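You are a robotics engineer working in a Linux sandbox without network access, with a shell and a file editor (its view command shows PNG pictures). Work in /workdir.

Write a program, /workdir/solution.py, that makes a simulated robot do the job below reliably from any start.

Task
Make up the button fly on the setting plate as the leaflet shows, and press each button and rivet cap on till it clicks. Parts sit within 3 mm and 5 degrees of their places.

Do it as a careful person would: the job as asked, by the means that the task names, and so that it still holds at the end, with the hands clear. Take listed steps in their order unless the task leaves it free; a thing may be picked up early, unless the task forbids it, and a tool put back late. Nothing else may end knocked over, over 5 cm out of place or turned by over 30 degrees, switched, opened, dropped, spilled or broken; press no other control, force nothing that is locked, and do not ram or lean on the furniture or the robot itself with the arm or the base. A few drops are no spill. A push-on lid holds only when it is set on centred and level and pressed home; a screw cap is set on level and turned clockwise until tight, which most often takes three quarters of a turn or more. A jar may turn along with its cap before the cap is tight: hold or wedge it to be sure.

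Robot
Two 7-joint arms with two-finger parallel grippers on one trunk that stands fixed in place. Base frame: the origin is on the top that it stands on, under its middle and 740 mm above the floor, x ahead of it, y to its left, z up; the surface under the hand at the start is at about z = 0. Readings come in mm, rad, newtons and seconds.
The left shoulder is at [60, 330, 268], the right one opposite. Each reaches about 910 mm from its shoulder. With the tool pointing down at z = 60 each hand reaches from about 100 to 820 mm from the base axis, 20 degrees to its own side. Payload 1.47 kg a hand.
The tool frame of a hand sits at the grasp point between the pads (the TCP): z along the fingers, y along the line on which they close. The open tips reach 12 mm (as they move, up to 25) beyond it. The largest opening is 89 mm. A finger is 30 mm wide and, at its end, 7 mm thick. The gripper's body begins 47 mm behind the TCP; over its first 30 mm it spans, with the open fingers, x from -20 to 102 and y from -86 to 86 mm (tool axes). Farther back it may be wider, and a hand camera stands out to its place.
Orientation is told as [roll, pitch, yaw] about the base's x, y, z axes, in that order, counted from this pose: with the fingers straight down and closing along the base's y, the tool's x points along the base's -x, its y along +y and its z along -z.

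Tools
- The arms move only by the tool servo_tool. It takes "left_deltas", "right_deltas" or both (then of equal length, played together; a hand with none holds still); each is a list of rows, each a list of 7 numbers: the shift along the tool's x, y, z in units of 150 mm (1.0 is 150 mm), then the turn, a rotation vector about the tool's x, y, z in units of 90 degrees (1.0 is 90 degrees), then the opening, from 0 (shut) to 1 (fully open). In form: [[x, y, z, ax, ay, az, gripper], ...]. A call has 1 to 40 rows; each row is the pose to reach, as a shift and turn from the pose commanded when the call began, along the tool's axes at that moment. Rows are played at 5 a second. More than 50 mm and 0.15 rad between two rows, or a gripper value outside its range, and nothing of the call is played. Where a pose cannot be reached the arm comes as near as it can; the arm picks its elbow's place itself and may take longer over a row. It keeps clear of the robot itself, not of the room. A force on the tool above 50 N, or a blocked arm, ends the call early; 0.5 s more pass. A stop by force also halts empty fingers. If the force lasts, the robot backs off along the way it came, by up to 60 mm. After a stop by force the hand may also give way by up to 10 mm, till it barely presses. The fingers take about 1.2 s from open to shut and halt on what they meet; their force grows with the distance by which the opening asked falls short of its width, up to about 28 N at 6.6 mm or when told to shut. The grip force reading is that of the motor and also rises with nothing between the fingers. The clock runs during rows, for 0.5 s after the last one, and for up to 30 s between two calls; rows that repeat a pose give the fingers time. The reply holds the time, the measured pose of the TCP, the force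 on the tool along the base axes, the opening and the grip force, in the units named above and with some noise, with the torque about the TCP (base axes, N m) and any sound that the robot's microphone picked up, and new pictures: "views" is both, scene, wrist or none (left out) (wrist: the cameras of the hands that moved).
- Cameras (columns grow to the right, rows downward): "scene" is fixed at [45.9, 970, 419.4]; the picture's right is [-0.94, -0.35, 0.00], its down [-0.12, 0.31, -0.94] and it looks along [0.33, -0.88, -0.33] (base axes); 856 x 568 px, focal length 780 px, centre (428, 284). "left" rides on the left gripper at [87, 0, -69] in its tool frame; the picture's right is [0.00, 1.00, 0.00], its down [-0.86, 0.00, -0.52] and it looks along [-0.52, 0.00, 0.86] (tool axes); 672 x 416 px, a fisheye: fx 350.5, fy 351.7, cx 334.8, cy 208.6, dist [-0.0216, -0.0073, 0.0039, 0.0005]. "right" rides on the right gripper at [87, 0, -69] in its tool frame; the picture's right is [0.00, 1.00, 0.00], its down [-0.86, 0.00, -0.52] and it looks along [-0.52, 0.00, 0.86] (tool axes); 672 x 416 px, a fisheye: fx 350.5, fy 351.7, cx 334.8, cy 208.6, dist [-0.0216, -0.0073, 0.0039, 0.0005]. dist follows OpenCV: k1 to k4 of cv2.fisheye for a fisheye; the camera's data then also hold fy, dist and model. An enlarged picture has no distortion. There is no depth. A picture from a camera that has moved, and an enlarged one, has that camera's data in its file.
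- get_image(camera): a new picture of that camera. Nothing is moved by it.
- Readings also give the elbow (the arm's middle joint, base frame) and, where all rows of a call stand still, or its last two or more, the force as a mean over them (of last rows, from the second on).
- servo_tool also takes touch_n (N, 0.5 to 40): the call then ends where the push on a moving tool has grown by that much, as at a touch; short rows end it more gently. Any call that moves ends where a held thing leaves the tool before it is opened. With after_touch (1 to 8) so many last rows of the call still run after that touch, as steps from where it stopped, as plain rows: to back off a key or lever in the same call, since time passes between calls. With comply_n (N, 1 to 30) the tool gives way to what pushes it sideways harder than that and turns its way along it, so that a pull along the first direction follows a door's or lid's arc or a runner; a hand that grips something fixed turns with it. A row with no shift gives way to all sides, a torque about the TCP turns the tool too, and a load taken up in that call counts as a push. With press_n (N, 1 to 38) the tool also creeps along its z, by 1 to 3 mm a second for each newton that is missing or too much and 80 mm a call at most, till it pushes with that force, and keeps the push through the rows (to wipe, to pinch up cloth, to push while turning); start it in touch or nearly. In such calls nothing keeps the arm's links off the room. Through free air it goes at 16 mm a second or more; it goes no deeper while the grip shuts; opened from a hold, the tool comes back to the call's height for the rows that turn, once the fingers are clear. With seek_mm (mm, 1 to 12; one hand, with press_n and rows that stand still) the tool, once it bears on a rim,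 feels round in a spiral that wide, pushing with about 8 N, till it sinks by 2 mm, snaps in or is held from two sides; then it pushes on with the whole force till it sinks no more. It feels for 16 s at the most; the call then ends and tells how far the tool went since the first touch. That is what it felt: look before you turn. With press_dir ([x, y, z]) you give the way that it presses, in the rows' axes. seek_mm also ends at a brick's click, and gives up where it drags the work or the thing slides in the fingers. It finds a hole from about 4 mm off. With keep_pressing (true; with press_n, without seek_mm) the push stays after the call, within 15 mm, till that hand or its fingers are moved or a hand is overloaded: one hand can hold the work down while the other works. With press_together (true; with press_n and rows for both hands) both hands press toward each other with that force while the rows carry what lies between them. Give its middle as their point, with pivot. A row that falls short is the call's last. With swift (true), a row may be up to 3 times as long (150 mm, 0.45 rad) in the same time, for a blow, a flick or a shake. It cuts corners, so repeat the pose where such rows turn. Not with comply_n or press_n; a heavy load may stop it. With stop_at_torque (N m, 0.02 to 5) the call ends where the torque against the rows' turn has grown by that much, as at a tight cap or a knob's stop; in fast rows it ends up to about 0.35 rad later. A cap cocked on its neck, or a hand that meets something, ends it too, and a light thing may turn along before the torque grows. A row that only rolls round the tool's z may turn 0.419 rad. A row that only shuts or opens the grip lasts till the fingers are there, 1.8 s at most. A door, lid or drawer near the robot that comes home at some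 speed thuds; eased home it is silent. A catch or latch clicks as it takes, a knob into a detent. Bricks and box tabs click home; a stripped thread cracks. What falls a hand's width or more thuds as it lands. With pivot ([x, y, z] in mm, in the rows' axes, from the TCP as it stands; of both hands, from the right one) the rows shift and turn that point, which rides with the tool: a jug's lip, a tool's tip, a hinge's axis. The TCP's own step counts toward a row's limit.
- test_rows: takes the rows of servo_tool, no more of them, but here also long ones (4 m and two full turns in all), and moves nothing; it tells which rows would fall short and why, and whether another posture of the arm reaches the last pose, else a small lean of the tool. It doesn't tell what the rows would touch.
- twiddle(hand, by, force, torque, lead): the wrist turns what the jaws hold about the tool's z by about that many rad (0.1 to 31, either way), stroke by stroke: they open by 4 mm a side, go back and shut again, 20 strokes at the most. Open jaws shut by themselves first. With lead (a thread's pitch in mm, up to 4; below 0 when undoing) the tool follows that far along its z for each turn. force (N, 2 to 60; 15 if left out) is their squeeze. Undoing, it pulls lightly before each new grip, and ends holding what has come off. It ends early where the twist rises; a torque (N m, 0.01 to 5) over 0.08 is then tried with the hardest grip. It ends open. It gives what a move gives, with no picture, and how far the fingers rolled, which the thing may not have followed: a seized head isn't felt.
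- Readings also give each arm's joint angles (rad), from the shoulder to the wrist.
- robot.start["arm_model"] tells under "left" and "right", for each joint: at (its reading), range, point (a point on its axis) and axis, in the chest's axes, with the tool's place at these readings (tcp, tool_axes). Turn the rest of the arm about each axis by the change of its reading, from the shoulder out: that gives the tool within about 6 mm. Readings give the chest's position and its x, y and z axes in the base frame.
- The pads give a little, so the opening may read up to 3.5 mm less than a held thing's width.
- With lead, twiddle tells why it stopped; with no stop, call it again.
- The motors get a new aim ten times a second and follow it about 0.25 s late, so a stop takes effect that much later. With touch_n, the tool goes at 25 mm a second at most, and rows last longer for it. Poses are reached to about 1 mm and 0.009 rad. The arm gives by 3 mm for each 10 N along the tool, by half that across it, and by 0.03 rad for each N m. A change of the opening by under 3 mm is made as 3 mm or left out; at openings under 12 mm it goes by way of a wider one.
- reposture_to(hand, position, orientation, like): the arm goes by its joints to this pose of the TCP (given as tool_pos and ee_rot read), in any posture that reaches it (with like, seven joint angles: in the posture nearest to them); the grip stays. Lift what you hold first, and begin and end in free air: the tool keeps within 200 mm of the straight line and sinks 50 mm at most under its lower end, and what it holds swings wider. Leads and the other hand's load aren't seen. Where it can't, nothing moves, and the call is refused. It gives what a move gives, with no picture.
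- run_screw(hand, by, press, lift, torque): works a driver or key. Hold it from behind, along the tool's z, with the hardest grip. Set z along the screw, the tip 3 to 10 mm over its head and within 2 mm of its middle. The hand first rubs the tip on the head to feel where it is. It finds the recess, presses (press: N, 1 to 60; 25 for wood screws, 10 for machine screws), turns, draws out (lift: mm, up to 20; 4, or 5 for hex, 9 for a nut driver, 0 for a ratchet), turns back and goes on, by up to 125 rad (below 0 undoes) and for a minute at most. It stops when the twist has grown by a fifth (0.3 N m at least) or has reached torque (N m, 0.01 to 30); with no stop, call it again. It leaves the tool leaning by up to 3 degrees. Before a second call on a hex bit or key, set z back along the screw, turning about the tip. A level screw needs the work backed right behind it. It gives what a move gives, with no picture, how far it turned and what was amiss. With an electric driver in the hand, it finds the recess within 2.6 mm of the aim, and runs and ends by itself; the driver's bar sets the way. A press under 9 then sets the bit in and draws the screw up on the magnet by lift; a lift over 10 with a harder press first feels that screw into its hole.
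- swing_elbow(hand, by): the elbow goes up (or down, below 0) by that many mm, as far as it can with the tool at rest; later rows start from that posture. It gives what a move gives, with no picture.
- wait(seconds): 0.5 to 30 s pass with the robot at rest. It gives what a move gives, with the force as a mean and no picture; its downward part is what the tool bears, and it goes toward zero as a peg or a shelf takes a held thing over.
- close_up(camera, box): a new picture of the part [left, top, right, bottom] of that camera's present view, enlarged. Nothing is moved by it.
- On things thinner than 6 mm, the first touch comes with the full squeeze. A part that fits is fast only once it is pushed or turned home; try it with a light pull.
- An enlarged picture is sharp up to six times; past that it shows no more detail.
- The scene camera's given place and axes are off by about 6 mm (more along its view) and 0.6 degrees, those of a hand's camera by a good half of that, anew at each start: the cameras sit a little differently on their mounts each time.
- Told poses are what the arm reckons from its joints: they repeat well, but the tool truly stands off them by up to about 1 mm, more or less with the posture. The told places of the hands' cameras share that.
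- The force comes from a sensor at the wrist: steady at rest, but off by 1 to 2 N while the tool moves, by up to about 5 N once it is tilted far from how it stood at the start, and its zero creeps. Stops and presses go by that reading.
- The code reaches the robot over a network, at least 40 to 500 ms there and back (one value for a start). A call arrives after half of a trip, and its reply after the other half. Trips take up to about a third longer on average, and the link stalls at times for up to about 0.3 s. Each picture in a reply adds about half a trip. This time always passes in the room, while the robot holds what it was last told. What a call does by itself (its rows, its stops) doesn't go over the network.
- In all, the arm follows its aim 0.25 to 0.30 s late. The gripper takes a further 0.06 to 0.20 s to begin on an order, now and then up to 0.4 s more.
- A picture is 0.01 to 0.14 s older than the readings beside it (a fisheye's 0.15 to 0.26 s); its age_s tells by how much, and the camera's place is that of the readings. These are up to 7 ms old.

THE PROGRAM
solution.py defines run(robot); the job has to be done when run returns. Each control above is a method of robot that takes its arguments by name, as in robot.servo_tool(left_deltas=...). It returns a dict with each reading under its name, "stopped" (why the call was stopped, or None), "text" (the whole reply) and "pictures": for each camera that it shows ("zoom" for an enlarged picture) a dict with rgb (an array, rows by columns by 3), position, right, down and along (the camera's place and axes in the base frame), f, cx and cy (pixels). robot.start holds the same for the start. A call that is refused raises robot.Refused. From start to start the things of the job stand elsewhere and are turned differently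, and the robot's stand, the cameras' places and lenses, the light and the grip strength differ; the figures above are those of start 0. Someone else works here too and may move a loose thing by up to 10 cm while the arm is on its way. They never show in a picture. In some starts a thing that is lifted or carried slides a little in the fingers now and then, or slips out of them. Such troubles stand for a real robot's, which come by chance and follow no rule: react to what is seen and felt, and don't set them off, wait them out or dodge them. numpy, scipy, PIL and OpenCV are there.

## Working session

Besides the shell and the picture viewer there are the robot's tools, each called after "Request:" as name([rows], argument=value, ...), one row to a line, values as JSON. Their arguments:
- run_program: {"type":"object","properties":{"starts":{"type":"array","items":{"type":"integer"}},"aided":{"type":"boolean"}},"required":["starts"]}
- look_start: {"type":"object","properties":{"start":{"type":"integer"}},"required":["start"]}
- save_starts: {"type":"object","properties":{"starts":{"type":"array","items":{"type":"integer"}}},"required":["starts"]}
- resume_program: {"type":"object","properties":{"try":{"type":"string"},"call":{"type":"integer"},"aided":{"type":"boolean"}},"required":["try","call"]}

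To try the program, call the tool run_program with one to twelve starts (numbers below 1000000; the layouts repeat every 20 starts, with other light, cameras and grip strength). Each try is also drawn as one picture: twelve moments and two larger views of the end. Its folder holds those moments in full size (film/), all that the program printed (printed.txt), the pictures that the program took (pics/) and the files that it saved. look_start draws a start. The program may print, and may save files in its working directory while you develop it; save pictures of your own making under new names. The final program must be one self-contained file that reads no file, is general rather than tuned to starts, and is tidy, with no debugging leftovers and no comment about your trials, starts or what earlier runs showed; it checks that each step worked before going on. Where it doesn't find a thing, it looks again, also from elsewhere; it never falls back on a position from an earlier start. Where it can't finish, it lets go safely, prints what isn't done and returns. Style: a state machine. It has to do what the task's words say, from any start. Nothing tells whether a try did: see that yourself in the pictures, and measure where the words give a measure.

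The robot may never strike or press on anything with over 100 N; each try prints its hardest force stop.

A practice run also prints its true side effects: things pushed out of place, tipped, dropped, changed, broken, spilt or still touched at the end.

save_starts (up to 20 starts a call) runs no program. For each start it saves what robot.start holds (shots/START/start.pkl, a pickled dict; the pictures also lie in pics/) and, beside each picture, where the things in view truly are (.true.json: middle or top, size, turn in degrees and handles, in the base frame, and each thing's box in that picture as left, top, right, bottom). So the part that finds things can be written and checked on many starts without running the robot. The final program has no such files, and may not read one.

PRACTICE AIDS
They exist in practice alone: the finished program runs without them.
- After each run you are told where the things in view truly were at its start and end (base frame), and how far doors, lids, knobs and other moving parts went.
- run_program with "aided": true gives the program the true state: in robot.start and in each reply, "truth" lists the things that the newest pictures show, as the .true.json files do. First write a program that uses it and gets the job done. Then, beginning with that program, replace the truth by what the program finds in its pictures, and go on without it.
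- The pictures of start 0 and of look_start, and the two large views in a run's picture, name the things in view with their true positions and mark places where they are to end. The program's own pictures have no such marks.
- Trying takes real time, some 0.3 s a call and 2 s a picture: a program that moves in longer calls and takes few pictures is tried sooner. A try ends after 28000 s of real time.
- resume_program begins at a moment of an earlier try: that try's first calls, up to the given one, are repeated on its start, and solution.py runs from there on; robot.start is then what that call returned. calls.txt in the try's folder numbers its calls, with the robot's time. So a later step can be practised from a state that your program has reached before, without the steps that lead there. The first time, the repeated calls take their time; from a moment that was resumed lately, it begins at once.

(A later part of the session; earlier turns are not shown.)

```bash
cd /workdir/dev/src; cat 40_arm.py; cat 90_debug.py; cat ../replay.py ../t_v.py ../t_stuck.py
```

```text
# --------------------------------------------------------------------------------------------
# The arms
# --------------------------------------------------------------------------------------------

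FULL_OPENING = 89.0
FINGER_HALF = 15.0
FINGER_THICKNESS = 7.0
TOUCH = 2.0


def finger_reach(opening):
    """How far the fingertips stand out beyond the TCP; they swing on 55 mm links."""
    return np.sqrt(55.0 ** 2 - (opening / 2 - 8.5) ** 2) - 30.0


TIP_FACE = shift((FINGER_HALF, 0, finger_reach(0) - 1.25)) @ turn("y", np.pi / 2)  # as it shows


def finger_points(shut, opening):
    """Points, in the tool frame, on the space that the fingertips sweep between two openings."""
    outline = [(x, 0) for x in np.linspace(-FINGER_HALF, FINGER_HALF, 11)]
    outline += itertools.product((-FINGER_HALF, 0, FINGER_HALF), (2, 4.5, 7, 10, 15))
    faces = [(shut / 2, shut), ((shut + opening) / 4 + FINGER_THICKNESS / 2, shut),
             (opening / 2 + FINGER_THICKNESS, opening)]
    return np.array([(x, side * y, finger_reach(width) - back)
                     for x, back in outline for y, width in faces for side in (-1, 1)])


def hand_balls(opening):
    """Centres and radii, in the tool frame, of balls that cover the hand above its fingertips."""
    tip, gap = finger_reach(opening), opening / 2
    half = [(8, gap + 7, tip - 25, 8), (-8, gap + 7, tip - 25, 8), (8, gap + 9, tip - 41, 9),
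            (-8, gap + 9, tip - 41, 9), (0, gap + 22, tip - 62, 19), (0, 30, -75, 26),
            (0, 16, -108, 39), (-47, 9, -95, 10), (-47, 9, -108, 10), (-47, 9, -121, 10),
            (0, 42, -170, 14)]
    balls = np.array([(x, side * y, z, r) for x, y, z, r in half for side in (-1, 1)]
                     + [(93, 0, -87, 23), (65, 0, -110, 16)])
    return balls[:, :3], balls[:, 3]


def hand_screens(pose, opening):
    """The blocks with which the hand hides things from its own camera."""
    tip, gap = finger_reach(opening), opening / 2 - 0.25
    sizes = [(FINGER_HALF + 0.4, 8, 0.4), (FINGER_HALF + 1, 15, -16), (22, 50, -46)]
    return [Block(pose @ turn("z", side), (-x, gap, -200), (x, gap + thickness, tip + end))
            for x, thickness, end in sizes for side in (0, np.pi)]


class Chain:
    """An arm's joints and links. It solves for postures with the elbow upright."""

    RADII = np.array([54, 52, 50, 52, 54, 54, 48, 50, 46, 38, 44, 44, 46, 42, 41])
    ELBOW, WRIST = 4, 12  # the first ball of the forearm, and of the wrist

    def __init__(self, model, chest):
        self.at, self.limits = np.array(model["at"]), np.array(model["range"])
        self.points = apply(chest, model["point"])
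        self.axes = unit(np.array(model["axis"]) @ chest[:3, :3].T)
        self.tool = shift(model["tcp"])
        self.tool[:3, :3] = np.array(model["tool_axes"]).T
        self.tool = chest @ self.tool
        self.shoulder = self.points[1]

    def forward(self, joints):
        """For rows of joint angles: the tool's poses, and a point and the axis of each joint."""
        carried = np.tile(np.eye(4), (len(joints), 1, 1))
        points, axes = [], []
        for angles, point, axis in zip((joints - self.at).T, self.points, self.axes):
            points.append(carried[:, :3, :3] @ point + carried[:, :3, 3])
            axes.append(carried[:, :3, :3] @ axis)
            frame = shift(point) @ along(axis)
            carried = carried @ frame @ turn("z", angles) @ inverse(frame)
        return carried @ self.tool, np.stack(points, axis=1), np.stack(axes, axis=1)

    def solve(self, goals):
        """Joint angles for these tool poses, and whether each is within the arm's range."""
        way = goals[:, :3, 3] - 150 * goals[:, :3, 2] - self.shoulder
        joints = np.tile([0, 0.2, 0, 2.1, 0, 0.85, 0], (len(goals), 1))
        joints[:, 0] = np.arctan2(way[:, 1], way[:, 0]) * np.sign(self.axes[0, 2])
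        used = [0, 1, 3, 4, 5]
        for _ in range(16):
            tools, points, axes = self.forward(joints)
            tcp, pointing = tools[:, None, :3, 3], tools[:, None, :3, 2]
            rates = np.concatenate([np.cross(axes, tcp - points) / 300, np.cross(axes, pointing)],
                                   axis=2)[:, used]
            error = np.hstack([(goals - tools)[:, :3, 3] / 300, (goals - tools)[:, :3, 2]])
            change = np.linalg.solve(rates @ rates.transpose(0, 2, 1) + 1e-3 * np.eye(5),
                                     rates @ error[..., None])[..., 0]
            joints[:, used] += change / np.maximum(1, 2.5 * abs(change).max(axis=1))[:, None]
        wanted = (tools[:, :3, :2] * goals[:, :3, :1]).sum(axis=1)
        roll_sense = np.sign(self.axes[6] @ self.tool[:3, 2])
        joints[:, 6] = np.arctan2(wanted[:, 1], wanted[:, 0]) * roll_sense
        within = (joints > self.limits[:, 0] + 0.14) & (joints < self.limits[:, 1] - 0.14)
        return joints, within.all(axis=1) & (length(error) < 0.004) & (joints[:, 3] > 0.7)

    def balls(self, joints):
        """The tool's poses, and the centres of balls (RADII) that cover the links."""
        tools, points, axes = self.forward(joints)
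        shoulder, top, elbow, wrist, flange = (points[:, k] for k in (1, 2, 3, 4, 6))
        out = axes * np.sign(self.shoulder[1])  # the housings bulge to the side
        upper, tool = unit(top - shoulder), tools[:, :3, 2]
        fore = axes[:, 4] * np.sign((axes[:, 4] * (wrist - elbow)).sum(axis=1))[:, None]
        return tools, np.stack([
            shoulder, shoulder - 75 * out[:, 1], shoulder + 90 * upper - 65 * out[:, 1],
            shoulder + 180 * upper, elbow, elbow + 80 * out[:, 3],
            wrist - 250 * fore + 65 * out[:, 3], wrist - 180 * fore,
            wrist - 120 * fore + 20 * out[:, 5], wrist - 60 * fore + 65 * out[:, 5],
            wrist + 60 * out[:, 5], wrist, flange - 105 * tool, flange - 50 * tool, flange], axis=1)

    def blocks(self, joints):
        return [pillar(shift(centre), radius, -radius, radius)
                for centre, radius in zip(self.balls(joints[None])[1][0], self.RADII)]


def told_camera(picture):
    pose = shift(picture["position"])
    axes = np.array([picture["right"], picture["down"], picture["along"]]).T
    pose[:3, :3] = Rotation.from_matrix(axes).as_matrix()
    return pose


class Arm:
    """One arm: its readings, its moves and its camera.

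    `aim` is the best guess of the pose last commanded, from which rows are counted.
    `bias` carries the arm's own readings into the frame that both arms share.
    """

    def __init__(self, robot, side):
        self.robot, self.side = robot, side
        chest = shift(robot.start["chest position"])
        chest[:3, :3] = np.array(robot.start["chest axes"]).T
        self.chain = Chain(robot.start["arm_model"][side], chest)
        self.bias, self.load = np.zeros(3), np.zeros((0, 3))
        self.clicked = self.parked = False
        self._read(robot.start)
        self.aim, self.opening = self.pose, min(self.width, FULL_OPENING)
        self.lens = robot.start["pictures"][side]
        self.mount = self.told_mount = inverse(self.pose) @ told_camera(self.lens)

    def _read(self, reply):
        def reading(name):
            return np.array(reply[f"{self.side}_{name}"], float)

        self.pose = shift(reading("tool_pos") + self.bias)
        self.pose[:3, :3] = Rotation.from_euler("xyz", reading("ee_rot")).as_matrix() @ DOWN[:3, :3]
        self.joints, self.force = reading("joint angles"), reading("contact_force")
        self.width = float(reading("width"))
        sounds = " ".join(line for line in reply["text"].splitlines() if "heard" in line)
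        self.clicked = self.clicked or "snap" in sounds or "click" in sounds

    def correct(self, offset):
        """Shift the frame in which this arm's readings are taken."""
        self.bias = self.bias + offset
        self.pose, self.aim = shift(offset) @ self.pose, shift(offset) @ self.aim

    def _call(self, control, **arguments):
        try:
            return getattr(self.robot, control)(**arguments)
        except self.robot.Refused as refusal:
            raise NoWay(f"{control} was refused: {refusal}") from refusal

    def move(self, *legs, opening=None, hold=0, touch=None, trim=0.3):
        """Go straight through the legs, each (pose, mm a row). Tells whether a touch ended it.

        trim: the share of this move's miss that the next one makes up for; 0 for a hand under load.
        """
        self.opening = self.opening if opening is None else opening
        poses, start = [], self.aim
        for goal, step in legs:
            way, rotation = (goal - start)[:3, 3], rotation_between(start, goal)
            count = int(np.ceil(max(length(way) / step, length(rotation) / 0.1, 1)))
            poses += [nudged(start, way * k / count, rotation * k / count, start[:3, 3])
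                      for k in range(1, count + 1)]
            start = goal
        rows = [np.r_[relative[:3, 3] / 150, rotation_between(np.eye(4), relative) / (np.pi / 2),
                      self.opening / FULL_OPENING].tolist()
                for relative in inverse(self.aim) @ np.array(poses + [start] * hold or [start])]
        reply = self._call("servo_tool", **{f"{self.side}_deltas": rows},
                           **({"touch_n": touch} if touch else {}))
        self._read(reply)
        stopped = reply["stopped"] or ""
        miss = (self.pose - start)[:3, 3]
        if stopped or (length(miss) > 4 and trim):
            self.aim = self.pose
            if touch and "as much as was asked" in stopped:
                return True
            raise Setback(stopped or f"the {self.side} hand fell short")
        twist = rotation_between(start, self.pose)
        self.aim = nudged(start, trim * miss, trim * twist, start[:3, 3])
        return False

    def descend(self, pose, halts, step, end):
        """Come down on a pose till something is touched, halting at these heights to steer."""
        for height in halts:
            if self.move((raised(pose, height), 3), touch=TOUCH, trim=0.7):
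                return
        self.move((raised(pose, halts[-1] - step), 1), (raised(pose, end), step), touch=TOUCH)

    def swing(self, goal, joints):
        """Go by the joints to this pose, in the posture given."""
        angles = Rotation.from_matrix((goal @ DOWN)[:3, :3]).as_euler("xyz")
        self.parked = False
        reply = self._call("reposture_to", hand=self.side, like=joints.tolist(),
                           position=(goal[:3, 3] - self.bias).tolist(), orientation=angles.tolist())
        self._read(reply)
        self.aim = goal
        if reply["stopped"] or length((self.pose - goal)[:3, 3]) > 5:
            self.aim = self.pose
            raise Setback(reply["stopped"] or f"the {self.side} arm fell short")

    def rest(self):
        """Let the arm come to rest, and read it again."""
        self._read(self._call("wait", seconds=0.5))

    def shot(self, points=None, margin=0.0):
        """A picture, whole or enlarged round the points, with the tool's pose as it was read."""
        if points is None:
            picture = self._call("get_image", camera=self.side)["pictures"][self.side]
        else:
            rays = apply(inverse(self.pose @ self.mount), np.reshape(points, (-1, 3)))
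            pixels = pixels_of(self.lens, rays)
            pad = 1.1 * margin * self.lens["f"] / length(rays).min()
            size = np.array(self.lens["rgb"].shape[1::-1])
            span = np.clip(np.ptp(pixels, axis=0) + 2 * pad, 112, size)
            corner = np.clip((pixels.min(axis=0) + pixels.max(axis=0) - span) / 2, 0, size - span)
            box = np.r_[corner, corner + span].astype(int).tolist()
            picture = self._call("close_up", camera=self.side, box=box)["pictures"]["zoom"]
        tool = told_camera(picture) @ inverse(self.told_mount)  # finer than the angles read
        tool[:3, 3] = self.pose[:3, 3] - self.bias
        self.pose = shift(self.bias) @ tool
        return picture, tool, self.joints, self.width

    def view(self, shot, screens):
        picture, tool, joints, width = shot
        tool = shift(self.bias) @ tool
        return View(picture, tool @ self.mount,
                    Solids(screens + hand_screens(tool, width) + self.chain.blocks(joints)))




# ---------------- development only ----------------
import pickle, time, traceback
np.set_printoptions(suppress=True, precision=2, linewidth=250)
_S = {'job': None, 'n': 0, 'clock': 0, 't0': time.time()}
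def _log(*a):
    with open('log.txt', 'a') as f: print('%6.1f' % _S['clock'], *a, file=f)
def _plain(x):
    if isinstance(x, View): return ('View', x.n)
    if isinstance(x, (Turned, Flat)): return ('Shape', x.name)
    if isinstance(x, Block): return ('Block', x.to_own, x.half, x.rounding)
    if isinstance(x, Part): return ('Part', x.shape.name, x.pose, [v.n for v in x.views])
    if isinstance(x, Match): return ('Match', x.shape.name, x.pose, x.share, x.evidence)
    if isinstance(x, Seat): return ('Seat', x.shape.name, x.place)
    if isinstance(x, Arm): return ('Arm', {k: v for k, v in vars(x).items() if k not in ('robot', 'chain', 'lens')})
    if isinstance(x, (list, tuple)): return [_plain(y) for y in x]
    if isinstance(x, dict) or callable(x) or np.size(x) > 9999: return None
    return x
def _short(x):
    if isinstance(x, View): return 'v%d' % x.n
    if isinstance(x, (Turned, Flat)): return x.name
    if isinstance(x, Seat): return 'seat'
    if isinstance(x, Arm): return x.side
    if isinstance(x, Grip): return 'grip(%s %s direct=%s w=%s cost=%.1f lean=%.0f inhand=%s)' % (x.arm.side, _short(x.part), x.direct, x.width, x.cost, tilt_of(x.pose @ DOWN) / DEGREE, _short(inverse(x.pose) @ x.part.pose))
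    if isinstance(x, (Part, Match)): return '%s%s/%.0f' % (x.shape.name, apply(x.pose, x.shape.middle), tilt_of(x.pose) / DEGREE) + (' s=%.2f e=%.0f' % (x.share, x.evidence) if isinstance(x, Match) else '')
    if isinstance(x, (list, tuple)): return '[' + ' '.join(_short(y) for y in x) + ']'
    if isinstance(x, np.ndarray) and x.shape == (4, 4): return '%s z%s' % (x[:3, 3], np.array2string(x[:3, 2], precision=3))
    if isinstance(x, dict) or callable(x) or np.size(x) > 99: return '.'
    return str(x)
def _trace(cls, name):
    raw = cls.__dict__[name]; static = isinstance(raw, staticmethod); f = getattr(cls, name)
    def g(*a, **k):
        args = a if static else a[1:]
        b = _S['job'].bench
        rec = [name, _plain(args), {key: _plain(v) for key, v in vars(b).items()}]
        text = _short(args); t = time.time()
        r = f(*a, **k)
        _log('    ', name, text, '->', _short(r), '(%.1fs)' % (time.time() - t))
        with open('events.pkl', 'ab') as o: pickle.dump(rec + [None if isinstance(r, Grip) else _plain(r)], o)
        return r
    setattr(cls, name, staticmethod(g) if static else g)
for _n in ('identify', 'identify_flat', 'recess_in', 'held_in', 'is_seated', 'refit', 'find_plate', 'find_leaflet', '_sight_fingertips', '_scan', '_new_spots'): _trace(Finder, _n)
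_trace(Job, '_best_grip')
_vi = View.__init__
def _view_init(self, picture, camera, screens):
    _vi(self, picture, camera, screens); _S['n'] += 1; self.n = _S['n']
    with open('views.pkl', 'ab') as o: pickle.dump((self.n, {k: v for k, v in picture.items() if k != 'rgb'}, camera, _plain(screens.blocks)), o)
View.__init__ = _view_init
_ac = Arm._call
def _call(self, control, **k):
    try: r = _ac(self, control, **k)
    except Setback as e: _log('        REFUSED', self.side, self.joints, np.array(k.get('like', 0)), np.array(k.get('position', 0)), e); raise
    _S['calls'] = _S.get('calls', 0) + 1
    if 'clock' in r and self.side + '_tool_pos' in r:
        _S['clock'] = r['clock']; s = self.side + '_'
        _log('        #%d' % _S['calls'], control[:6], self.side, np.array(r[s + 'tool_pos']) + self.bias, 'rot', r[s + 'ee_rot'], 'F', r[s + 'contact_force'], 'w', r[s + 'width'], (r['stopped'] or '')[:110],
             *[l for l in r['text'].splitlines() if 'heard' in l], *(['q', np.array(r[s + 'joint angles']), 'dq %.2f' % abs(np.array(k['like']) - r[s + 'joint angles']).max()] if 'like' in k else []))
    return r
Arm._call = _call
_am = Arm.move
def _move(self, *legs, **k):
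    if legs and (k.get('touch') or k.get('trim') == 0): _log('          aim', legs[-1][0][:3, 3], Rotation.from_matrix((legs[-1][0] @ DOWN)[:3, :3]).as_euler('xyz').round(3).tolist())
    return _am(self, *legs, **k)
Arm.move = _move
_ls = least_squares
def least_squares(f, x, **k):
    s = _ls(f, x, **k); _log('     BA', s.x, 'rms %.3f max %.2f n %d' % (np.sqrt((s.fun ** 2).mean() * 1.5), abs(s.fun).max(), len(s.fun))); return s
def _state(name):
    f = getattr(Job, name)
    def g(self):
        _log(name.upper(), 'real %.0f' % (time.time() - _S['t0']))
        try: return f(self)
        except Setback as e: _log('  SETBACK', name, e); raise
        except Exception: _log(traceback.format_exc()); raise
    g.__name__ = name; setattr(Job, name, g)
for _n in [n for n in vars(Job) if not n.startswith('_') and n != 'run']: _state(_n)
def run(robot):
    _S['job'] = job = Job(robot)
    pickle.dump({k: v for k, v in robot.start.items()}, open('start.pkl', 'wb'))
    job.run()
    print('clock %.0f real %.0f views %d' % (_S['clock'], time.time() - _S['t0'], _S['n']))
exec(open('/workdir/dev/env.py').read())
SH={s.name:s for s in (*SMALL,PLATE,DENIM,PATCH,MAT,LEAFLET,FINGERTIPS)}
def loadall(p):
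    out=[]
    with open(p,'rb') as f:
        while True:
            try: out.append(pickle.load(f))
            except EOFError: return out
class Run:
    def __init__(s,d):
        s.d=d=glob.glob('/workdir/runs/'+d)[0]; s.start=int(d.split('start')[1].split('_')[0]); s.V={v[0]:v for v in loadall(d+'/views.pkl')}; s.E=loadall(d+'/events.pkl')
        s.pics=[(f[:-5],json.load(open(f))) for f in sorted(glob.glob(d+'/pics/*.json')) if 'true' not in f]
    def file(s,n):
        m=s.V[n][1]; key=lambda j:np.r_[j['position'],j['f'],j['cx'],j['cy'],100*np.array(j['along'])]
        return min(s.pics,key=lambda p:abs(key(p[1])-key(m)).sum())[0]
    @functools.lru_cache(maxsize=6)
    def view(s,n):
        _,m,cam,scr=s.V[n]; d=dict(m); d['rgb']=cv2.imread(s.file(n)+'.png')[:,:,::-1].copy()
        v=View(d,cam,Solids(s.obj(scr))); v.rgb=d['rgb']; v.n=n; v.picture=d; return v
    def obj(s,x):
        if isinstance(x,list): return [s.obj(y) for y in x]
        if not isinstance(x,tuple): return x
        k=x[0]
        if k=='View': return s.view(x[1])
        if k=='Shape': return SH[x[1]]
        if k=='Block': b=Block.__new__(Block); b.to_own,b.half,b.rounding=x[1:]; return b
        if k=='Part': p=Part(SH[x[1]],x[2]); p.vn=x[3]; return p
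        if k=='Match': return Match(SH[x[1]],*x[2:])
        if k=='Seat': q=Seat(SH[x[1]],(0,0),0); q.place=x[2]; return q
        if k=='Arm': a=Arm.__new__(Arm); vars(a).update(x[1]); return a
    def bench(s,e):
        b=Bench(np.array([[60,330,268],[60,-330,268.]])); vars(b).update({k:s.obj(v) for k,v in e[2].items() if k not in('fixed','bounds','stand','homes')}); return b
    def events(s,name): return [e for e in s.E if e[0]==name]
    def truth(s,point):
        t=min([t for t in things(s.start) if t['name'] in NAMES],key=lambda t:length((np.array(t['centre'])-point)[:2]))
        return t,length((np.array(t['centre'])-point)[:2])
def short(m): return 'None' if m is None else '%s%s/%.0f s=%.2f e=%.0f'%(m.shape.name,apply(m.pose,m.shape.middle).round(1),tilt_of(m.pose)/DEGREE,m.share,m.evidence)
def label(im,t,y=14): cv2.putText(im,t,(2,y),0,0.45,(0,0,0),3,16); cv2.putText(im,t,(2,y),0,0.45,(0,255,255),1,16); return im
def tile(im,t,S=480):
    s=S/max(im.shape); im=cv2.resize(im,None,fx=s,fy=s,interpolation=cv2.INTER_AREA)
    c=np.zeros((S,S,3),np.uint8); c[:im.shape[0],:im.shape[1]]=im[:S,:S]; return label(c,t)
# usage: t_v.py run:n,n,n ...   draws mat + identified parts in those views
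exec(open('/workdir/dev/replay.py').read())
out=[]
for a in sys.argv[1:]:
    d,ns=a.split(':'); R=Run(d)
    for n in map(int,ns.split(',')):
        v=R.view(n); im=v.rgb[:,:,::-1].copy(); t=''
        for k,e in enumerate(R.E):
            if e[0]=='identify' and e[1][1][-1][1]==n or e[0]=='identify_flat' and e[1][2][1]==n:
                m=R.obj(e[3]); paint(im,v,m.shape,m.pose); t=short(m)
                paint(im,v,MAT,R.bench(R.E[min(k+1,len(R.E)-1)]).mat.pose,(255,0,255))
            if e[0]=='held_in' and e[1][0][1]==n:
                a=R.obj(e[1]); paint(im,v,a[2],a[1].pose@e[3]); t='held'
        out.append(label(tile(im,'%s v%d'%(d,n),S),t,30) if (S:=int(os.environ.get('S',420))) else 0)
cv2.imwrite('/workdir/dev/m1.png',mont(out,min(4,len(out))))
exec(open('/workdir/dev/replay.py').read())
class Fake:
    class Refused(Exception): pass
def jobof(r,e):
    f=Fake(); f.start=pickle.load(open(r.d+'/start.pkl','rb')); job=Job(f)
    vars(job.bench).update({k:r.obj(v) for k,v in e[2].items() if k not in('fixed','bounds','stand')}); return job
def put(a,q,w,parked=False):
    a.joints=np.array(q); a.width=a.opening=w; a.pose=a.aim=a.chain.forward(a.joints[None])[0][0]; a.parked=parked
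if __name__=='__main__':
    r=Run('012_start31'); job=jobof(r,r.E[-1]); R,Lf=job.arms; P=job.planner
    put(Lf,[1.06,.77,.01,1.36,-.15,1.06,1.63],27.5); put(R,[1.19,0.09,-1.15,1.5,-0.02,1.65,float(sys.argv[1])],27,True)
    S=P.obstacles(Lf,as_it_stands=True); end=P.parking(Lf)
    t,room,_=P.room(Lf,np.linspace(Lf.joints,end,15),S,27.5); print(np.c_[t[:,:3,3],room].round())
    try: print(P.route(Lf,end))
    except NoWay as e: print(e)
```

```bash
cd /workdir; grep -n "INJECT" runs/022_start0/log.txt; awk '/INJECT/{f=1} f' runs/022_start0/log.txt | cut -c1-190 | head -70
```

```text
87: 103.1 INJECT rivet post
 103.1 INJECT rivet post
 106.9         #69 repost right [444.   10.   88.4] rot [0.529, -0.232, -1.712] F [-0.2, 0.1, -0.4] w 2.8  q [ 0.92  0.33 -0.01  2.12 -0.84  0.8   0.05] dq 0.01
 110.6         #70 repost right [449.3  32.1  76.1] rot [0.004, 0.969, -3.138] F [-1.2, 1.5, -0.9] w 2.8  q [ 0.94  0.35  0.02  2.28 -1.76  0.77  2.51] dq 0.02
 112.9         #71 servo_ right [449.1  31.7  37.6] rot [0.004, 0.969, -3.14] F [-1.4, 1.0, -1.1] w 2.8 
 114.0         #72 servo_ right [449.1  31.7  37.6] rot [0.004, 0.969, -3.14] F [-1.5, 0.9, -0.9] w 16.0 
 115.8         #73 servo_ right [449.1  31.3  76.6] rot [0.004, 0.969, -3.138] F [-1.4, 1.3, -0.9] w 16.0 
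 115.8 RECOVER real 182
 117.0         #74 wait right [449.3  31.6  76.5] rot [0.004, 0.969, -3.138] F [-1.1, 0.8, -1.3] w 16.0 
 118.1         #75 wait left [499.86 487.66 398.3 ] rot [0.101, -0.014, 0.937] F [-0.1, -0.3, -0.1] w 0.0 
 118.1 INSPECT real 184
 121.2         #76 repost right [276.3 156.8 140.7] rot [0.0, -0.018, 1.569] F [0.1, -0.4, -0.5] w 16.0  q [1.14 0.29 0.02 1.94 0.   0.9  2.72] dq 0.02
 122.3         #77 wait right [276.5 156.6 140.3] rot [0.0, -0.018, 1.569] F [0.1, 0.0, -0.3] w 16.0 
 122.3      recess_in [v30 seat] -> [270.16 229.72  19.  ] z[ 0. -0.  1.] (1.0s)
 122.3      is_seated [v30 seat] -> False (1.3s)
 126.0         #80 repost right [262.7 236.4 123.3] rot [0.0, -0.049, 2.618] F [0.4, -0.2, 0.0] w 16.0  q [1.19 0.54 0.02 1.62 0.04 0.98 1.71] dq 0.02
 127.1         #81 wait right [262.5 236.2 123.3] rot [-0.002, -0.049, 2.616] F [0.3, -0.1, 0.0] w 16.0 
 127.1      recess_in [v31 seat] -> [270.05 230.06  19.  ] z[ 0. -0.  1.] (1.5s)
 127.1      is_seated [v31 seat] -> False (1.7s)
 127.1 SEARCH real 199
 129.9         #83 repost right [478.4  23.  228.9] rot [-0.004, 0.065, 2.618] F [0.1, -0.2, 0.1] w 16.0  q [ 0.73  0.24 -0.01  1.74 -0.07  1.14  1.27] dq 0.01
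 131.0         #84 wait right [477.6  24.  228.7] rot [0.001, 0.07, 2.62] F [0.4, -0.2, 0.2] w 16.0 
 131.0      _new_spots [v32 .] -> [[284.05 -44.51  14.  ] [332.45 -89.83  14.  ] [ 366.07 -147.     14.  ] [258.34  -0.15  14.  ] [ 294.08 -165.84   14.  ] [479.13  30.24   5.  ] [427.08 -32
 131.0      identify [[284.05 -44.51  14.  ] [v33] brass] -> button[285.66 -44.15  14.3 ]/0 s=0.82 e=69 (0.4s)
 131.0      identify [[332.45 -89.83  14.  ] [v34] brass] -> button[333.73 -89.18  14.3 ]/0 s=0.88 e=72 (0.5s)
 131.0      identify [[ 366.07 -147.     14.  ] [v34] brass] -> button[ 367.72 -146.17   14.3 ]/0 s=0.90 e=73 (0.8s)
 131.0      identify [[258.34  -0.15  14.  ] [v33] brass] -> button[259.6   -0.08  14.3 ]/0 s=0.82 e=74 (0.6s)
 131.0      identify [[ 294.08 -165.84   14.  ] [v35] brass] -> button[ 295.52 -165.19   14.3 ]/0 s=0.79 e=50 (0.7s)
 131.0      identify [[479.13  30.24   5.  ] [v36] copper] -> rivet post[483.71  30.05   6.65]/75 s=0.83 e=25 (0.8s)
 131.0      _scan [right [460.94  31.76  54.9 ] .] -> [v32 []] (11.4s)
 131.0 CHOOSE real 214
 131.0      _best_grip [[rivet post[441.74 214.44  16.  ]/0 rivet post[483.71  30.05   6.65]/75]] -> grip(right rivet post[441.74 214.44  16.  ]/0 direct=True w=3 cost=0.5 lean=0 inhand=[ 9.
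 131.0 APPROACH real 215
 137.6         #90 repost right [432.8 213.6  75. ] rot [-0.002, -0.002, -2.967] F [-0.1, -0.7, 0.1] w 16.0  q [ 0.96  0.81  0.01  1.29 -0.    1.03  0.8 ] dq 0.01
 138.7         #91 servo_ right [432.7 213.1  75. ] rot [-0.003, -0.002, -2.967] F [0.2, -0.8, -0.2] w 12.8 
 138.7      identify [[441.74 214.44  16.  ] [v26 v37] copper [-0.  0.  1.]] -> rivet post[442.18 214.89  16.  ]/0 s=0.85 e=28 (1.4s)
 138.7      refit [rivet post[441.74 214.44  16.  ]/0 v37] -> True (1.4s)
 138.7      _best_grip [[rivet post[442.18 214.89  16.  ]/0]] -> grip(right rivet post[442.18 214.89  16.  ]/0 direct=True w=3 cost=0.2 lean=0 inhand=[ 9.    0.   28.55] z[ 0. -0. -1.]) (0.3
 138.7 PICK real 221
 138.7           aim [433.32 213.31  37.55] [0.0, 0.0, -2.966]
 144.0         #93 servo_ right [433.4 212.8  37.1] rot [-0.003, -0.002, -2.967] F [0.2, 0.0, -0.1] w 12.8 
 145.5         #94 servo_ right [433.5 212.8  37.3] rot [-0.003, -0.002, -2.967] F [0.6, -0.1, 0.0] w 2.8 
 147.3         #95 servo_ right [433.3 213.1  78.1] rot [-0.003, -0.002, -2.967] F [0.3, -0.1, 0.0] w 2.8 
 147.3 CARRY real 232
 149.5         #96 repost right [262.  228.8  77.9] rot [-0.003, -0.002, -2.967] F [0.2, -0.6, 0.0] w 2.8  q [ 1.21  0.58  0.02  1.68 -0.01  0.88  1.05] dq 0.02
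 149.5 ALIGN real 235
 151.8         #97 servo_ right [261.3 227.9  69.5] rot [-0.003, -0.002, -2.967] F [-0.6, -1.0, -0.1] w 2.8 
 151.8      recess_in [v38 seat] -> [270.07 229.6   19.  ] z[ 0. -0.  1.] (0.7s)
 151.8 LOWER real 240
 151.8           aim [261.3  228.05  58.81] [-0.0, -0.0, -2.967]
 154.2         #99 servo_ right [261.5 228.7  59.2] rot [-0.003, -0.002, -2.967] F [0.2, -0.8, 0.3] w 2.8 
 154.2           aim [261.3  228.05  54.81] [-0.0, -0.0, -2.967]
 155.3         #100 servo_ right [262.1 227.5  54. ] rot [0.005, 0.0, -2.967] F [-0.2, -0.4, 0.0] w 2.8 
 155.3           aim [261.3  228.05  50.81] [-0.0, -0.0, -2.967]
 156.4         #101 servo_ right [260.8 228.2  51. ] rot [0.005, 0.0, -2.967] F [0.3, -1.0, 0.1] w 2.8 
 156.4           aim [261.3  228.05  46.11] [-0.0, -0.0, -2.967]
 159.3         #102 servo_ right [261.2 228.5  47.4] rot [-0.004, -0.002, -2.967] F [0.0, -0.3, 0.5] w 2.8 stopped in row 12 (right hand): the force on the tool changed by as much as was ask
 160.6         #103 servo_ right [261.2 228.5  47.3] rot [-0.004, -0.002, -2.967] F [-0.1, 0.1, 0.2] w 14.0 
 162.3         #104 servo_ right [260.9 228.3  75.1] rot [-0.004, -0.002, -2.967] F [-0.1, -0.6, -0.1] w 14.0 
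 162.3 CHECK real 256
 162.3      recess_in [v39 seat] -> [270.29 230.15  19.  ] z[ 0. -0.  1.] (0.9s)
 162.3      is_seated [v39 seat] -> True (1.0s)
 162.3 TICK_OFF real 258
 162.3 CHOOSE real 258
 162.3      _best_grip [[rivet post[483.71  30.05   6.65]/75]] -> None (2.1s)
 162.3      _best_grip [[]] -> None (0.0s)
 162.3 STUDY real 260
 166.9         #106 repost right [477.4  22.2 103.9] rot [0.0, -0.053, -2.094] F [0.0, -0.2, -0.5] w 14.0  q [ 0.68  0.43  0.03  1.83 -0.04  0.93 -0.32] dq 0.03
 168.1         #107 wait right [477.3  22.5 103.7] rot [0.002, -0.053, -2.094] F [0.3, -0.1, -0.4] w 14.0 
 168.1      identify [[483.71  30.05   6.65] [v36 v40] copper [ 0.96 -0.12  0.26]] -> rivet post[483.9   30.18   6.71]/74 s=0.85 e=32 (1.4s)
 168.1      refit [rivet post[483.71  30.05   6.65]/75 v40 0.42] -> True (1.4s)
```

```bash
cd /workdir; for s in 0 1; do echo "=== $s"; awk '/ SHOVE/{f=1} f' runs/022_start$s/log.txt | grep -v "recess_in\|is_seated\|_new_spots\|button\|wait" | cut -c1-200 | head -30; done
```

```text
=== 0
 168.1 SHOVE real 270
 173.3         #109 servo_ right [477.3  22.5 103.7] rot [0.002, -0.053, -2.096] F [0.0, -0.1, -0.4] w 0.0 
 174.8         #110 repost right [475.   54.1  74.1] rot [-0.002, -0.005, -1.569] F [-0.6, -0.5, -0.1] w 0.0  q [ 0.72  0.51  0.03  1.82 -0.02  0.82 -0.81] dq 0.03
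 174.8           aim [474.86  53.48  47.54] [0.0, 0.0, -1.569]
 177.3         #111 servo_ right [474.7  53.9  47.7] rot [-0.002, -0.005, -1.57] F [0.0, -0.3, -0.2] w 0.0 
 177.3           aim [474.86  53.48  39.54] [0.0, 0.0, -1.569]
 178.6         #112 servo_ right [475.1  52.9  39.8] rot [0.003, 0.007, -1.571] F [0.3, -0.6, 0.4] w 0.0 
 178.6           aim [474.86  53.48  22.54] [0.0, 0.0, -1.569]
 182.4         #113 servo_ right [474.3  53.6  31.3] rot [-0.002, -0.005, -1.571] F [0.4, 0.1, 0.0] w 0.0 stopped in row 16 (right hand): the force on the tool changed by as much as was asked; the com
 182.4   SETBACK shove the fingers met something beside the rivet post
 182.4 RECOVER real 288
 186.5         #116 servo_ right [474.4  53.   74.9] rot [-0.002, -0.004, -1.571] F [-0.4, -0.2, -0.1] w 0.0 
 186.5 INSPECT real 296
 188.7         #117 repost right [276.  151.4 140.6] rot [-0.003, -0.016, -0.783] F [-0.2, -0.6, 0.0] w 0.0  q [ 1.12  0.29  0.04  1.93 -0.03  0.93 -1.18] dq 0.04
 195.5         #122 repost right [227.  220.5 123.2] rot [-0.004, -0.052, -1.571] F [0.2, -0.3, -0.1] w 0.0  q [ 1.3   0.49 -0.02  1.67 -0.    1.03 -0.29] dq 0.02
 196.6 SEARCH real 315
 199.2         #125 repost right [474.5  24.1 229.2] rot [-0.002, 0.21, -2.623] F [0.1, -0.5, -0.6] w 0.0  q [ 0.69  0.11  0.03  1.97 -0.06  0.86  0.24] dq 0.03
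 200.3      identify [[479.2   31.93   5.  ] [v47] copper] -> rivet post[483.05  30.14   4.15]/124 s=0.82 e=18 (0.8s)
 200.3      _scan [right [483.9   30.18   6.71] .] -> [v45 []] (5.9s)
 200.3 CHOOSE real 325
 200.3      _best_grip [[rivet post[483.05  30.14   4.15]/124]] -> None (0.8s)
 200.3      _best_grip [[]] -> None (0.0s)
 200.3 STUDY real 326
 206.3         #130 repost right [482.2  39.1 101.6] rot [0.0, -0.051, 1.833] F [0.0, -0.3, -0.3] w 0.0  q [ 0.72  0.43 -0.02  1.85  0.07  0.84  1.96] dq 0.02
 207.4      identify [[483.05  30.14   4.15] [v47 v48] copper [ 0.81 -0.2  -0.56]] -> rivet post[483.56  30.25   6.68]/75 s=0.86 e=33 (1.4s)
 207.4      refit [rivet post[483.05  30.14   4.15]/124 v48 0.42] -> True (1.4s)
 207.4      _best_grip [[rivet post[483.56  30.25   6.68]/75]] -> None (0.7s)
 207.4 SHOVE real 337
 212.3         #133 servo_ right [482.2  39.2 101.8] rot [0.0, -0.051, 1.834] F [-0.1, -0.5, -0.5] w 0.0 
 213.8         #134 repost right [474.9  53.1  75. ] rot [-0.15, -0.001, 1.569] F [0.1, -0.2, -0.1] w 0.0  q [ 0.78  0.44 -0.01  1.95 -0.16  0.65  2.47] dq 0.01
=== 1
 145.4 SHOVE real 230
 150.9         #102 servo_ right [ 526.7 -302.7  399. ] rot [-0.091, -0.046, -0.836] F [0.1, 0.2, 0.0] w 0.0 
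 153.0         #103 repost left [500.36 487.51 398.7 ] rot [0.098, -0.014, 0.909] F [0.3, -0.4, 0.4] w 14.1  q [ 0.81  0.08 -1.16  1.5  -0.02  1.64 -2.59] dq 0.06
 155.6         #104 repost right [523.5  40.2  73.9] rot [-0.002, -0.004, -1.567] F [-0.2, 0.0, -0.2] w 0.0  q [ 0.65  0.59  0.02  1.68 -0.02  0.87 -0.89] dq 0.02
 155.6           aim [523.68  39.83  47.54] [0.0, 0.0, -1.569]
 158.0         #105 servo_ right [523.6  40.1  47.4] rot [-0.002, -0.004, -1.567] F [-0.1, 0.0, -0.1] w 0.0 
 158.0           aim [523.68  39.83  39.54] [0.0, 0.0, -1.569]
 159.2         #106 servo_ right [524.3  39.5  40.1] rot [0.0, 0.005, -1.567] F [-0.1, 0.0, 0.1] w 0.0 
 159.2           aim [523.68  39.83  22.54] [0.0, 0.0, -1.569]
 162.4         #107 servo_ right [523.5  39.9  33.1] rot [-0.002, -0.003, -1.576] F [-0.6, -0.3, -0.1] w 0.0 stopped in row 13 (right hand): the force on the tool changed by as much as was asked; the 
 162.4   SETBACK shove the fingers met something beside the rivet post
 162.4 RECOVER real 250
 166.4         #110 servo_ right [523.2  40.2  75.6] rot [-0.002, -0.002, -1.576] F [-0.2, 0.1, -0.4] w 0.0 
 166.4 INSPECT real 255
 168.5         #111 repost right [324.2 105.5 145.5] rot [-0.004, -0.016, -1.573] F [0.3, -0.1, -0.1] w 0.0  q [ 1.    0.23  0.03  2.   -0.01  0.93 -0.53] dq 0.03
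 173.8         #116 repost right [281.  173.6 127.6] rot [-0.002, -0.052, -1.051] F [0.1, -0.2, -0.2] w 0.0  q [ 1.17  0.39  0.01  1.82 -0.05  0.96 -0.89] dq 0.01
 174.9 SEARCH real 271
 177.4         #119 repost right [528.8  54.2 233.6] rot [-0.002, 0.208, -2.102] F [0.2, -0.8, -0.4] w 0.0  q [ 0.64  0.31  0.03  1.68  0.08  0.96 -0.42] dq 0.03
 178.5      identify [[438.84 294.21  14.  ] [v43] steel] -> tack[436.4  298.2   15.45]/85 s=0.36 e=-7 (0.2s)
 178.5      identify [[438.9  254.73  14.  ] [v43] steel] -> tack[442.09 248.75  14.41]/151 s=0.35 e=-8 (0.2s)
 178.5      identify [[322.63 179.88  26.  ] [v44] copper] -> rivet post[320.23 180.26  28.  ]/0 s=0.60 e=25 (0.5s)
 178.5      identify [[532.03  68.93   5.  ] [v45] copper] -> rivet post[533.73  64.74   7.74]/61 s=0.80 e=15 (0.9s)
 178.5      identify [[544.31 100.38  22.  ] [v45] steel] -> tack[536.09 100.38   6.54]/85 s=0.26 e=-11 (0.2s)
 178.5 CHOOSE real 284
 178.5      _best_grip [[rivet post[533.73  64.74   7.74]/61]] -> None (0.7s)
 178.5      _best_grip [[]] -> None (0.0s)
 178.5 STUDY real 285
 185.4         #126 repost right [540.2  61.8 109. ] rot [-0.002, -0.052, -0.256] F [0.2, -0.2, -0.3] w 0.0  q [ 0.69  0.6   0.    1.56 -0.05  0.95 -2.15] dq 0.00
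 186.5      identify [[533.73  64.74   7.74] [v45 v46] copper [ 0.52 -0.71  0.48]] -> rivet post[532.42  64.03   3.54]/118 s=0.71 e=13 (1.6s)
 186.5      identify [[532.42  64.03   3.54] [v46] copper] -> rivet post[530.2   64.33   8.4 ]/48 s=0.76 e=14 (0.9s)
```

```bash
cd /workdir; awk '/INJECT/{f=1} f' runs/022_start10/log.txt | awk '/ PICK| SHOVE/{p=1} / RECOVER| CARRY| RETRY/{p=0} p || /_best_grip/' | cut -c1-230 | head -70; grep find_leaflet runs/022_start{0,1,10}/log.txt
```

```text
 127.6      _best_grip [[rivet post[445.57  35.85  16.  ]/0 rivet post[526.44  57.9    2.87]/110]] -> grip(left rivet post[445.57  35.85  16.  ]/0 direct=True w=3 cost=0.9 lean=0 inhand=[ 9.    0.   28.55] z[-0.  0. -1.]) (0.3s)
 133.9      _best_grip [[rivet post[444.87  35.38  16.  ]/0]] -> grip(left rivet post[444.87  35.38  16.  ]/0 direct=True w=3 cost=0.5 lean=0 inhand=[ 9.    0.   28.55] z[ 0. -0. -1.]) (0.3s)
 133.9 PICK real 192
 133.9           aim [451.22  41.76  37.55] [0.0, 0.0, 0.788]
 139.3         #80 servo_ left [450.91  42.09  37.6 ] rot [0.0, -0.002, 0.785] F [0.1, -0.1, -0.2] w 13.0 
 140.8         #81 servo_ left [451.01  41.99  37.6 ] rot [0.0, -0.002, 0.785] F [0.2, -0.2, -0.1] w 2.9 
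 142.8         #82 servo_ left [450.71  41.99  78.4 ] rot [0.0, -0.002, 0.785] F [0.1, -0.7, -0.2] w 2.9 
 158.0      _best_grip [[rivet post[526.44  57.9    2.87]/110]] -> grip(left rivet post[526.44  57.9    2.87]/110 direct=False w=10 cost=49.1 lean=30 inhand=[-11.76  -0.    22.72] z[-0.985 -0.    -0.174]) (2.1s)
 163.8      _best_grip [[rivet post[526.18  57.62   2.97]/109]] -> grip(left rivet post[526.18  57.62   2.97]/109 direct=False w=10 cost=48.3 lean=34 inhand=[-11.78   0.    22.08] z[-0.966 -0.    -0.259]) (1.6s)
 170.0      _best_grip [[rivet post[526.33  57.     2.92]/111]] -> grip(left rivet post[526.33  57.     2.92]/111 direct=False w=10 cost=47.8 lean=36 inhand=[-11.78  -0.    22.78] z[-0.966 -0.    -0.259]) (0.9s)
 170.0 PICK real 245
 170.0           aim [526.62  54.44  30.79] [-0.0, 0.632, 1.687]
 176.7         #99 servo_ left [525.81  58.09  36.4 ] rot [0.0, 0.627, 1.682] F [1.2, -1.4, -0.1] w 18.0 stopped in row 16 (left hand): the force on the tool changed by as much as was asked; the commanded pose now l
 176.7   SETBACK pick the fingers met something beside the rivet post
 198.0      _best_grip [[rivet post[526.19  57.5    2.91]/111]] -> None (0.7s)
 198.0      _best_grip [[]] -> None (0.0s)
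 210.2      _best_grip [[rivet post[526.26  57.61   2.88]/111]] -> grip(left rivet post[526.26  57.61   2.88]/111 direct=False w=10 cost=49.6 lean=26 inhand=[11.75  0.   21.95] z[ 0.996 -0.    -0.087]) (0.9s)
 216.0      _best_grip [[rivet post[526.21  58.1    2.93]/111]] -> grip(left rivet post[526.21  58.1    2.93]/111 direct=False w=10 cost=50.2 lean=26 inhand=[10.75 -0.   21.95] z[ 0.996 -0.    -0.087]) (0.8s)
 216.0 PICK real 317
 216.0           aim [526.92  51.74  29.92] [0.0, -0.46, -1.46]
 222.9         #124 servo_ left [527.01  53.09  32.7 ] rot [0.003, -0.46, -1.461] F [0.2, -0.9, 0.0] w 18.0 stopped in row 18 (left hand): the force on the tool changed by as much as was asked; the commanded pose now l
 222.9   SETBACK pick the fingers met something beside the rivet post
 242.4      _best_grip [[rivet post[526.6   56.89   2.96]/112]] -> grip(left rivet post[526.6   56.89   2.96]/112 direct=False w=10 cost=53.5 lean=17 inhand=[ 8.25 -0.   22.52] z[ 0.996 -0.     0.087]) (1.2s)
 253.7      _best_grip [[rivet post[526.39  57.26   2.97]/112]] -> grip(left rivet post[526.39  57.26   2.97]/112 direct=False w=10 cost=53.7 lean=17 inhand=[ 8.25  0.   22.52] z[ 0.996 -0.     0.087]) (1.1s)
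 259.9      _best_grip [[rivet post[526.16  58.08   2.95]/112]] -> grip(left rivet post[526.16  58.08   2.95]/112 direct=False w=10 cost=53.2 lean=17 inhand=[ 8.25 -0.   22.52] z[0.996 0.    0.087]) (0.9s)
 259.9 PICK real 390
 259.9           aim [527.04  50.2   29.48] [0.0, -0.292, -1.46]
 267.1         #149 servo_ left [527.01  50.19  30.5 ] rot [-0.002, -0.292, -1.462] F [0.1, -0.7, 0.2] w 18.0 stopped in row 17 (left hand): the force on the tool changed by as much as was asked; the commanded pose now l
 268.7         #150 servo_ left [528.11  51.09  33.7 ] rot [0.002, -0.293, -1.463] F [0.2, 0.3, 5.2] w 0.0 
 268.7   SETBACK pick the fingers read 0.0 mm on the rivet post
 288.4      _best_grip [[rivet post[523.56  53.58   2.93]/111]] -> None (0.8s)
 288.4      _best_grip [[]] -> None (0.0s)
 298.9      _best_grip [[rivet post[523.5   53.9    2.89]/111]] -> None (1.6s)
 298.9 SHOVE real 462
 307.0         #172 servo_ right [ 526.8 -303.6  398.7] rot [-0.093, -0.044, -0.855] F [0.0, 0.2, 0.1] w 0.0 
 309.4         #173 repost left [499.91 487.59 399.3 ] rot [0.005, 0.101, -0.71] F [0.0, 0.7, -0.4] w 0.0  q [ 0.79  0.08 -1.15  1.5  -0.02  1.65  2.07] dq 0.07
 311.7         #174 repost right [525.4  36.   73.9] rot [-0.002, 0.0, -0.002] F [-0.2, 0.2, 0.1] w 0.0  q [ 0.66  0.58  0.    1.69 -0.    0.87 -2.47] dq 0.01
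 311.7           aim [525.05  36.01  47.54] [0.0, 0.0, 0.003]
 314.3         #175 servo_ right [525.1  36.1  47.4] rot [0.0, 0.0, 0.005] F [-0.3, -0.2, 0.1] w 0.0 
 314.3           aim [525.05  36.01  39.54] [0.0, 0.0, 0.003]
 315.7         #176 servo_ right [524.9  36.1  39.5] rot [0.0, 0.0, 0.005] F [-0.2, 0.1, -0.2] w 0.0 
 315.7           aim [525.05  36.01  22.54] [0.0, 0.0, 0.003]
 322.1         #177 servo_ right [525.4  35.5  25.5] rot [0.0, 0.0, -0.004] F [-0.4, -0.3, 0.5] w 0.0 stopped in row 28 (right hand): the force on the tool changed by as much as was asked; the commanded pose now 
 323.8         #178 servo_ right [525.4  35.8  26.5] rot [0.0, 0.0, -0.004] F [-0.1, -0.2, 0.3] w 0.0 
 323.8           aim [525.28  80.5   26.7 ] [0.0, 0.0, -0.004]
 329.2         #179 servo_ right [524.8  80.1  26.8] rot [0.0, 0.0, -0.002] F [1.0, -0.6, 0.1] w 0.0 
 330.1         #180 servo_ right [525.   79.5  27.1] rot [0.002, -0.002, -0.002] F [2.0, 1.2, -0.2] w 0.0 
 332.3         #181 servo_ right [524.7  78.6  74.8] rot [0.0, 0.0, -0.002] F [-0.2, 0.1, 0.2] w 0.0 
 346.1      _best_grip [[rivet post[524.55  94.22   4.8 ]/92]] -> grip(right rivet post[524.55  94.22   4.8 ]/92 direct=False w=3 cost=25.6 lean=3 inhand=[-17.98   0.    20.99] z[ 0.996 -0.     0.087]) (0.8s)
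 359.5      _best_grip [[rivet post[524.39  93.86   2.84]/110]] -> None (0.8s)
 359.5 SHOVE real 563
 366.4         #201 servo_ right [516.6  98.  105. ] rot [0.0, -0.056, 2.88] F [-0.4, 0.2, 0.1] w 0.0 
 371.3         #202 repost right [526.1  75.7  74.2] rot [-0.002, 0.002, 0.005] F [-0.3, -0.1, 0.1] w 0.0  q [ 0.69  0.67  0.03  1.55 -0.02  0.93 -2.42] dq 0.03
 371.3           aim [525.94  76.08  47.54] [0.0, 0.0, 0.003]
 373.9         #203 servo_ right [526.2  76.2  47.2] rot [-0.002, 0.002, 0.004] F [-0.2, 0.2, 0.4] w 0.0 
 373.9           aim [525.94  76.08  39.54] [0.0, 0.0, 0.003]
 375.3         #204 servo_ right [525.4  75.7  39.1] rot [-0.002, 0.002, 0.004] F [-0.4, 0.2, 0.2] w 0.0 
 375.3           aim [525.94  76.08  22.54] [0.0, 0.0, 0.003]
 381.8         #205 servo_ right [526.6  76.2  25.6] rot [0.002, -0.005, 0.003] F [-0.3, 0.2, 0.6] w 0.0 stopped in row 29 (right hand): the force on the tool changed by as much as was asked; the commanded pose now 
 383.4         #206 servo_ right [526.6  76.3  26.9] rot [0.002, -0.005, 0.003] F [-0.2, 0.3, 0.1] w 0.0 
 383.4           aim [526.48 121.2   26.8 ] [0.002, -0.005, 0.003]
 388.9         #207 servo_ right [525.8 121.4  27. ] rot [0.002, -0.005, 0.003] F [0.1, 0.0, 0.0] w 0.0 
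 389.9         #208 servo_ right [526.5 119.1  26.7] rot [0.002, -0.005, 0.003] F [0.0, -0.3, -0.1] w 0.0 
 392.2         #209 servo_ right [526.4 119.2  74.8] rot [0.002, -0.005, 0.003] F [-0.1, 0.1, -0.1] w 0.0 
 406.1      _best_grip [[rivet post[523.99 135.21   2.99]/112]] -> None (1.6s)
 406.1      _best_grip [[]] -> None (0.0s)
 415.8      _best_grip [[rivet post[523.5  135.18   2.95]/112]] -> None (1.1s)
 415.8 SHOVE real 648
 422.9         #227 servo_ right [532.2 137.8 103.4] rot [0.0, -0.057, 0.524] F [-0.4, 0.2, 0.1] w 0.0 
 424.6         #228 repost right [526.2 151.6  74.7] rot [-0.001, 0.002, -0.002] F [0.0, 0.2, -0.3] w 0.0  q [ 0.81  0.87 -0.02  1.21  0.02  1.07 -2.35] dq 0.02
runs/022_start0/log.txt:  68.3      find_leaflet [] -> None (10.2s)
runs/022_start1/log.txt:  63.1      find_leaflet [] -> None (10.3s)
runs/022_start10/log.txt:  73.3      find_leaflet [] -> None (10.7s)
```

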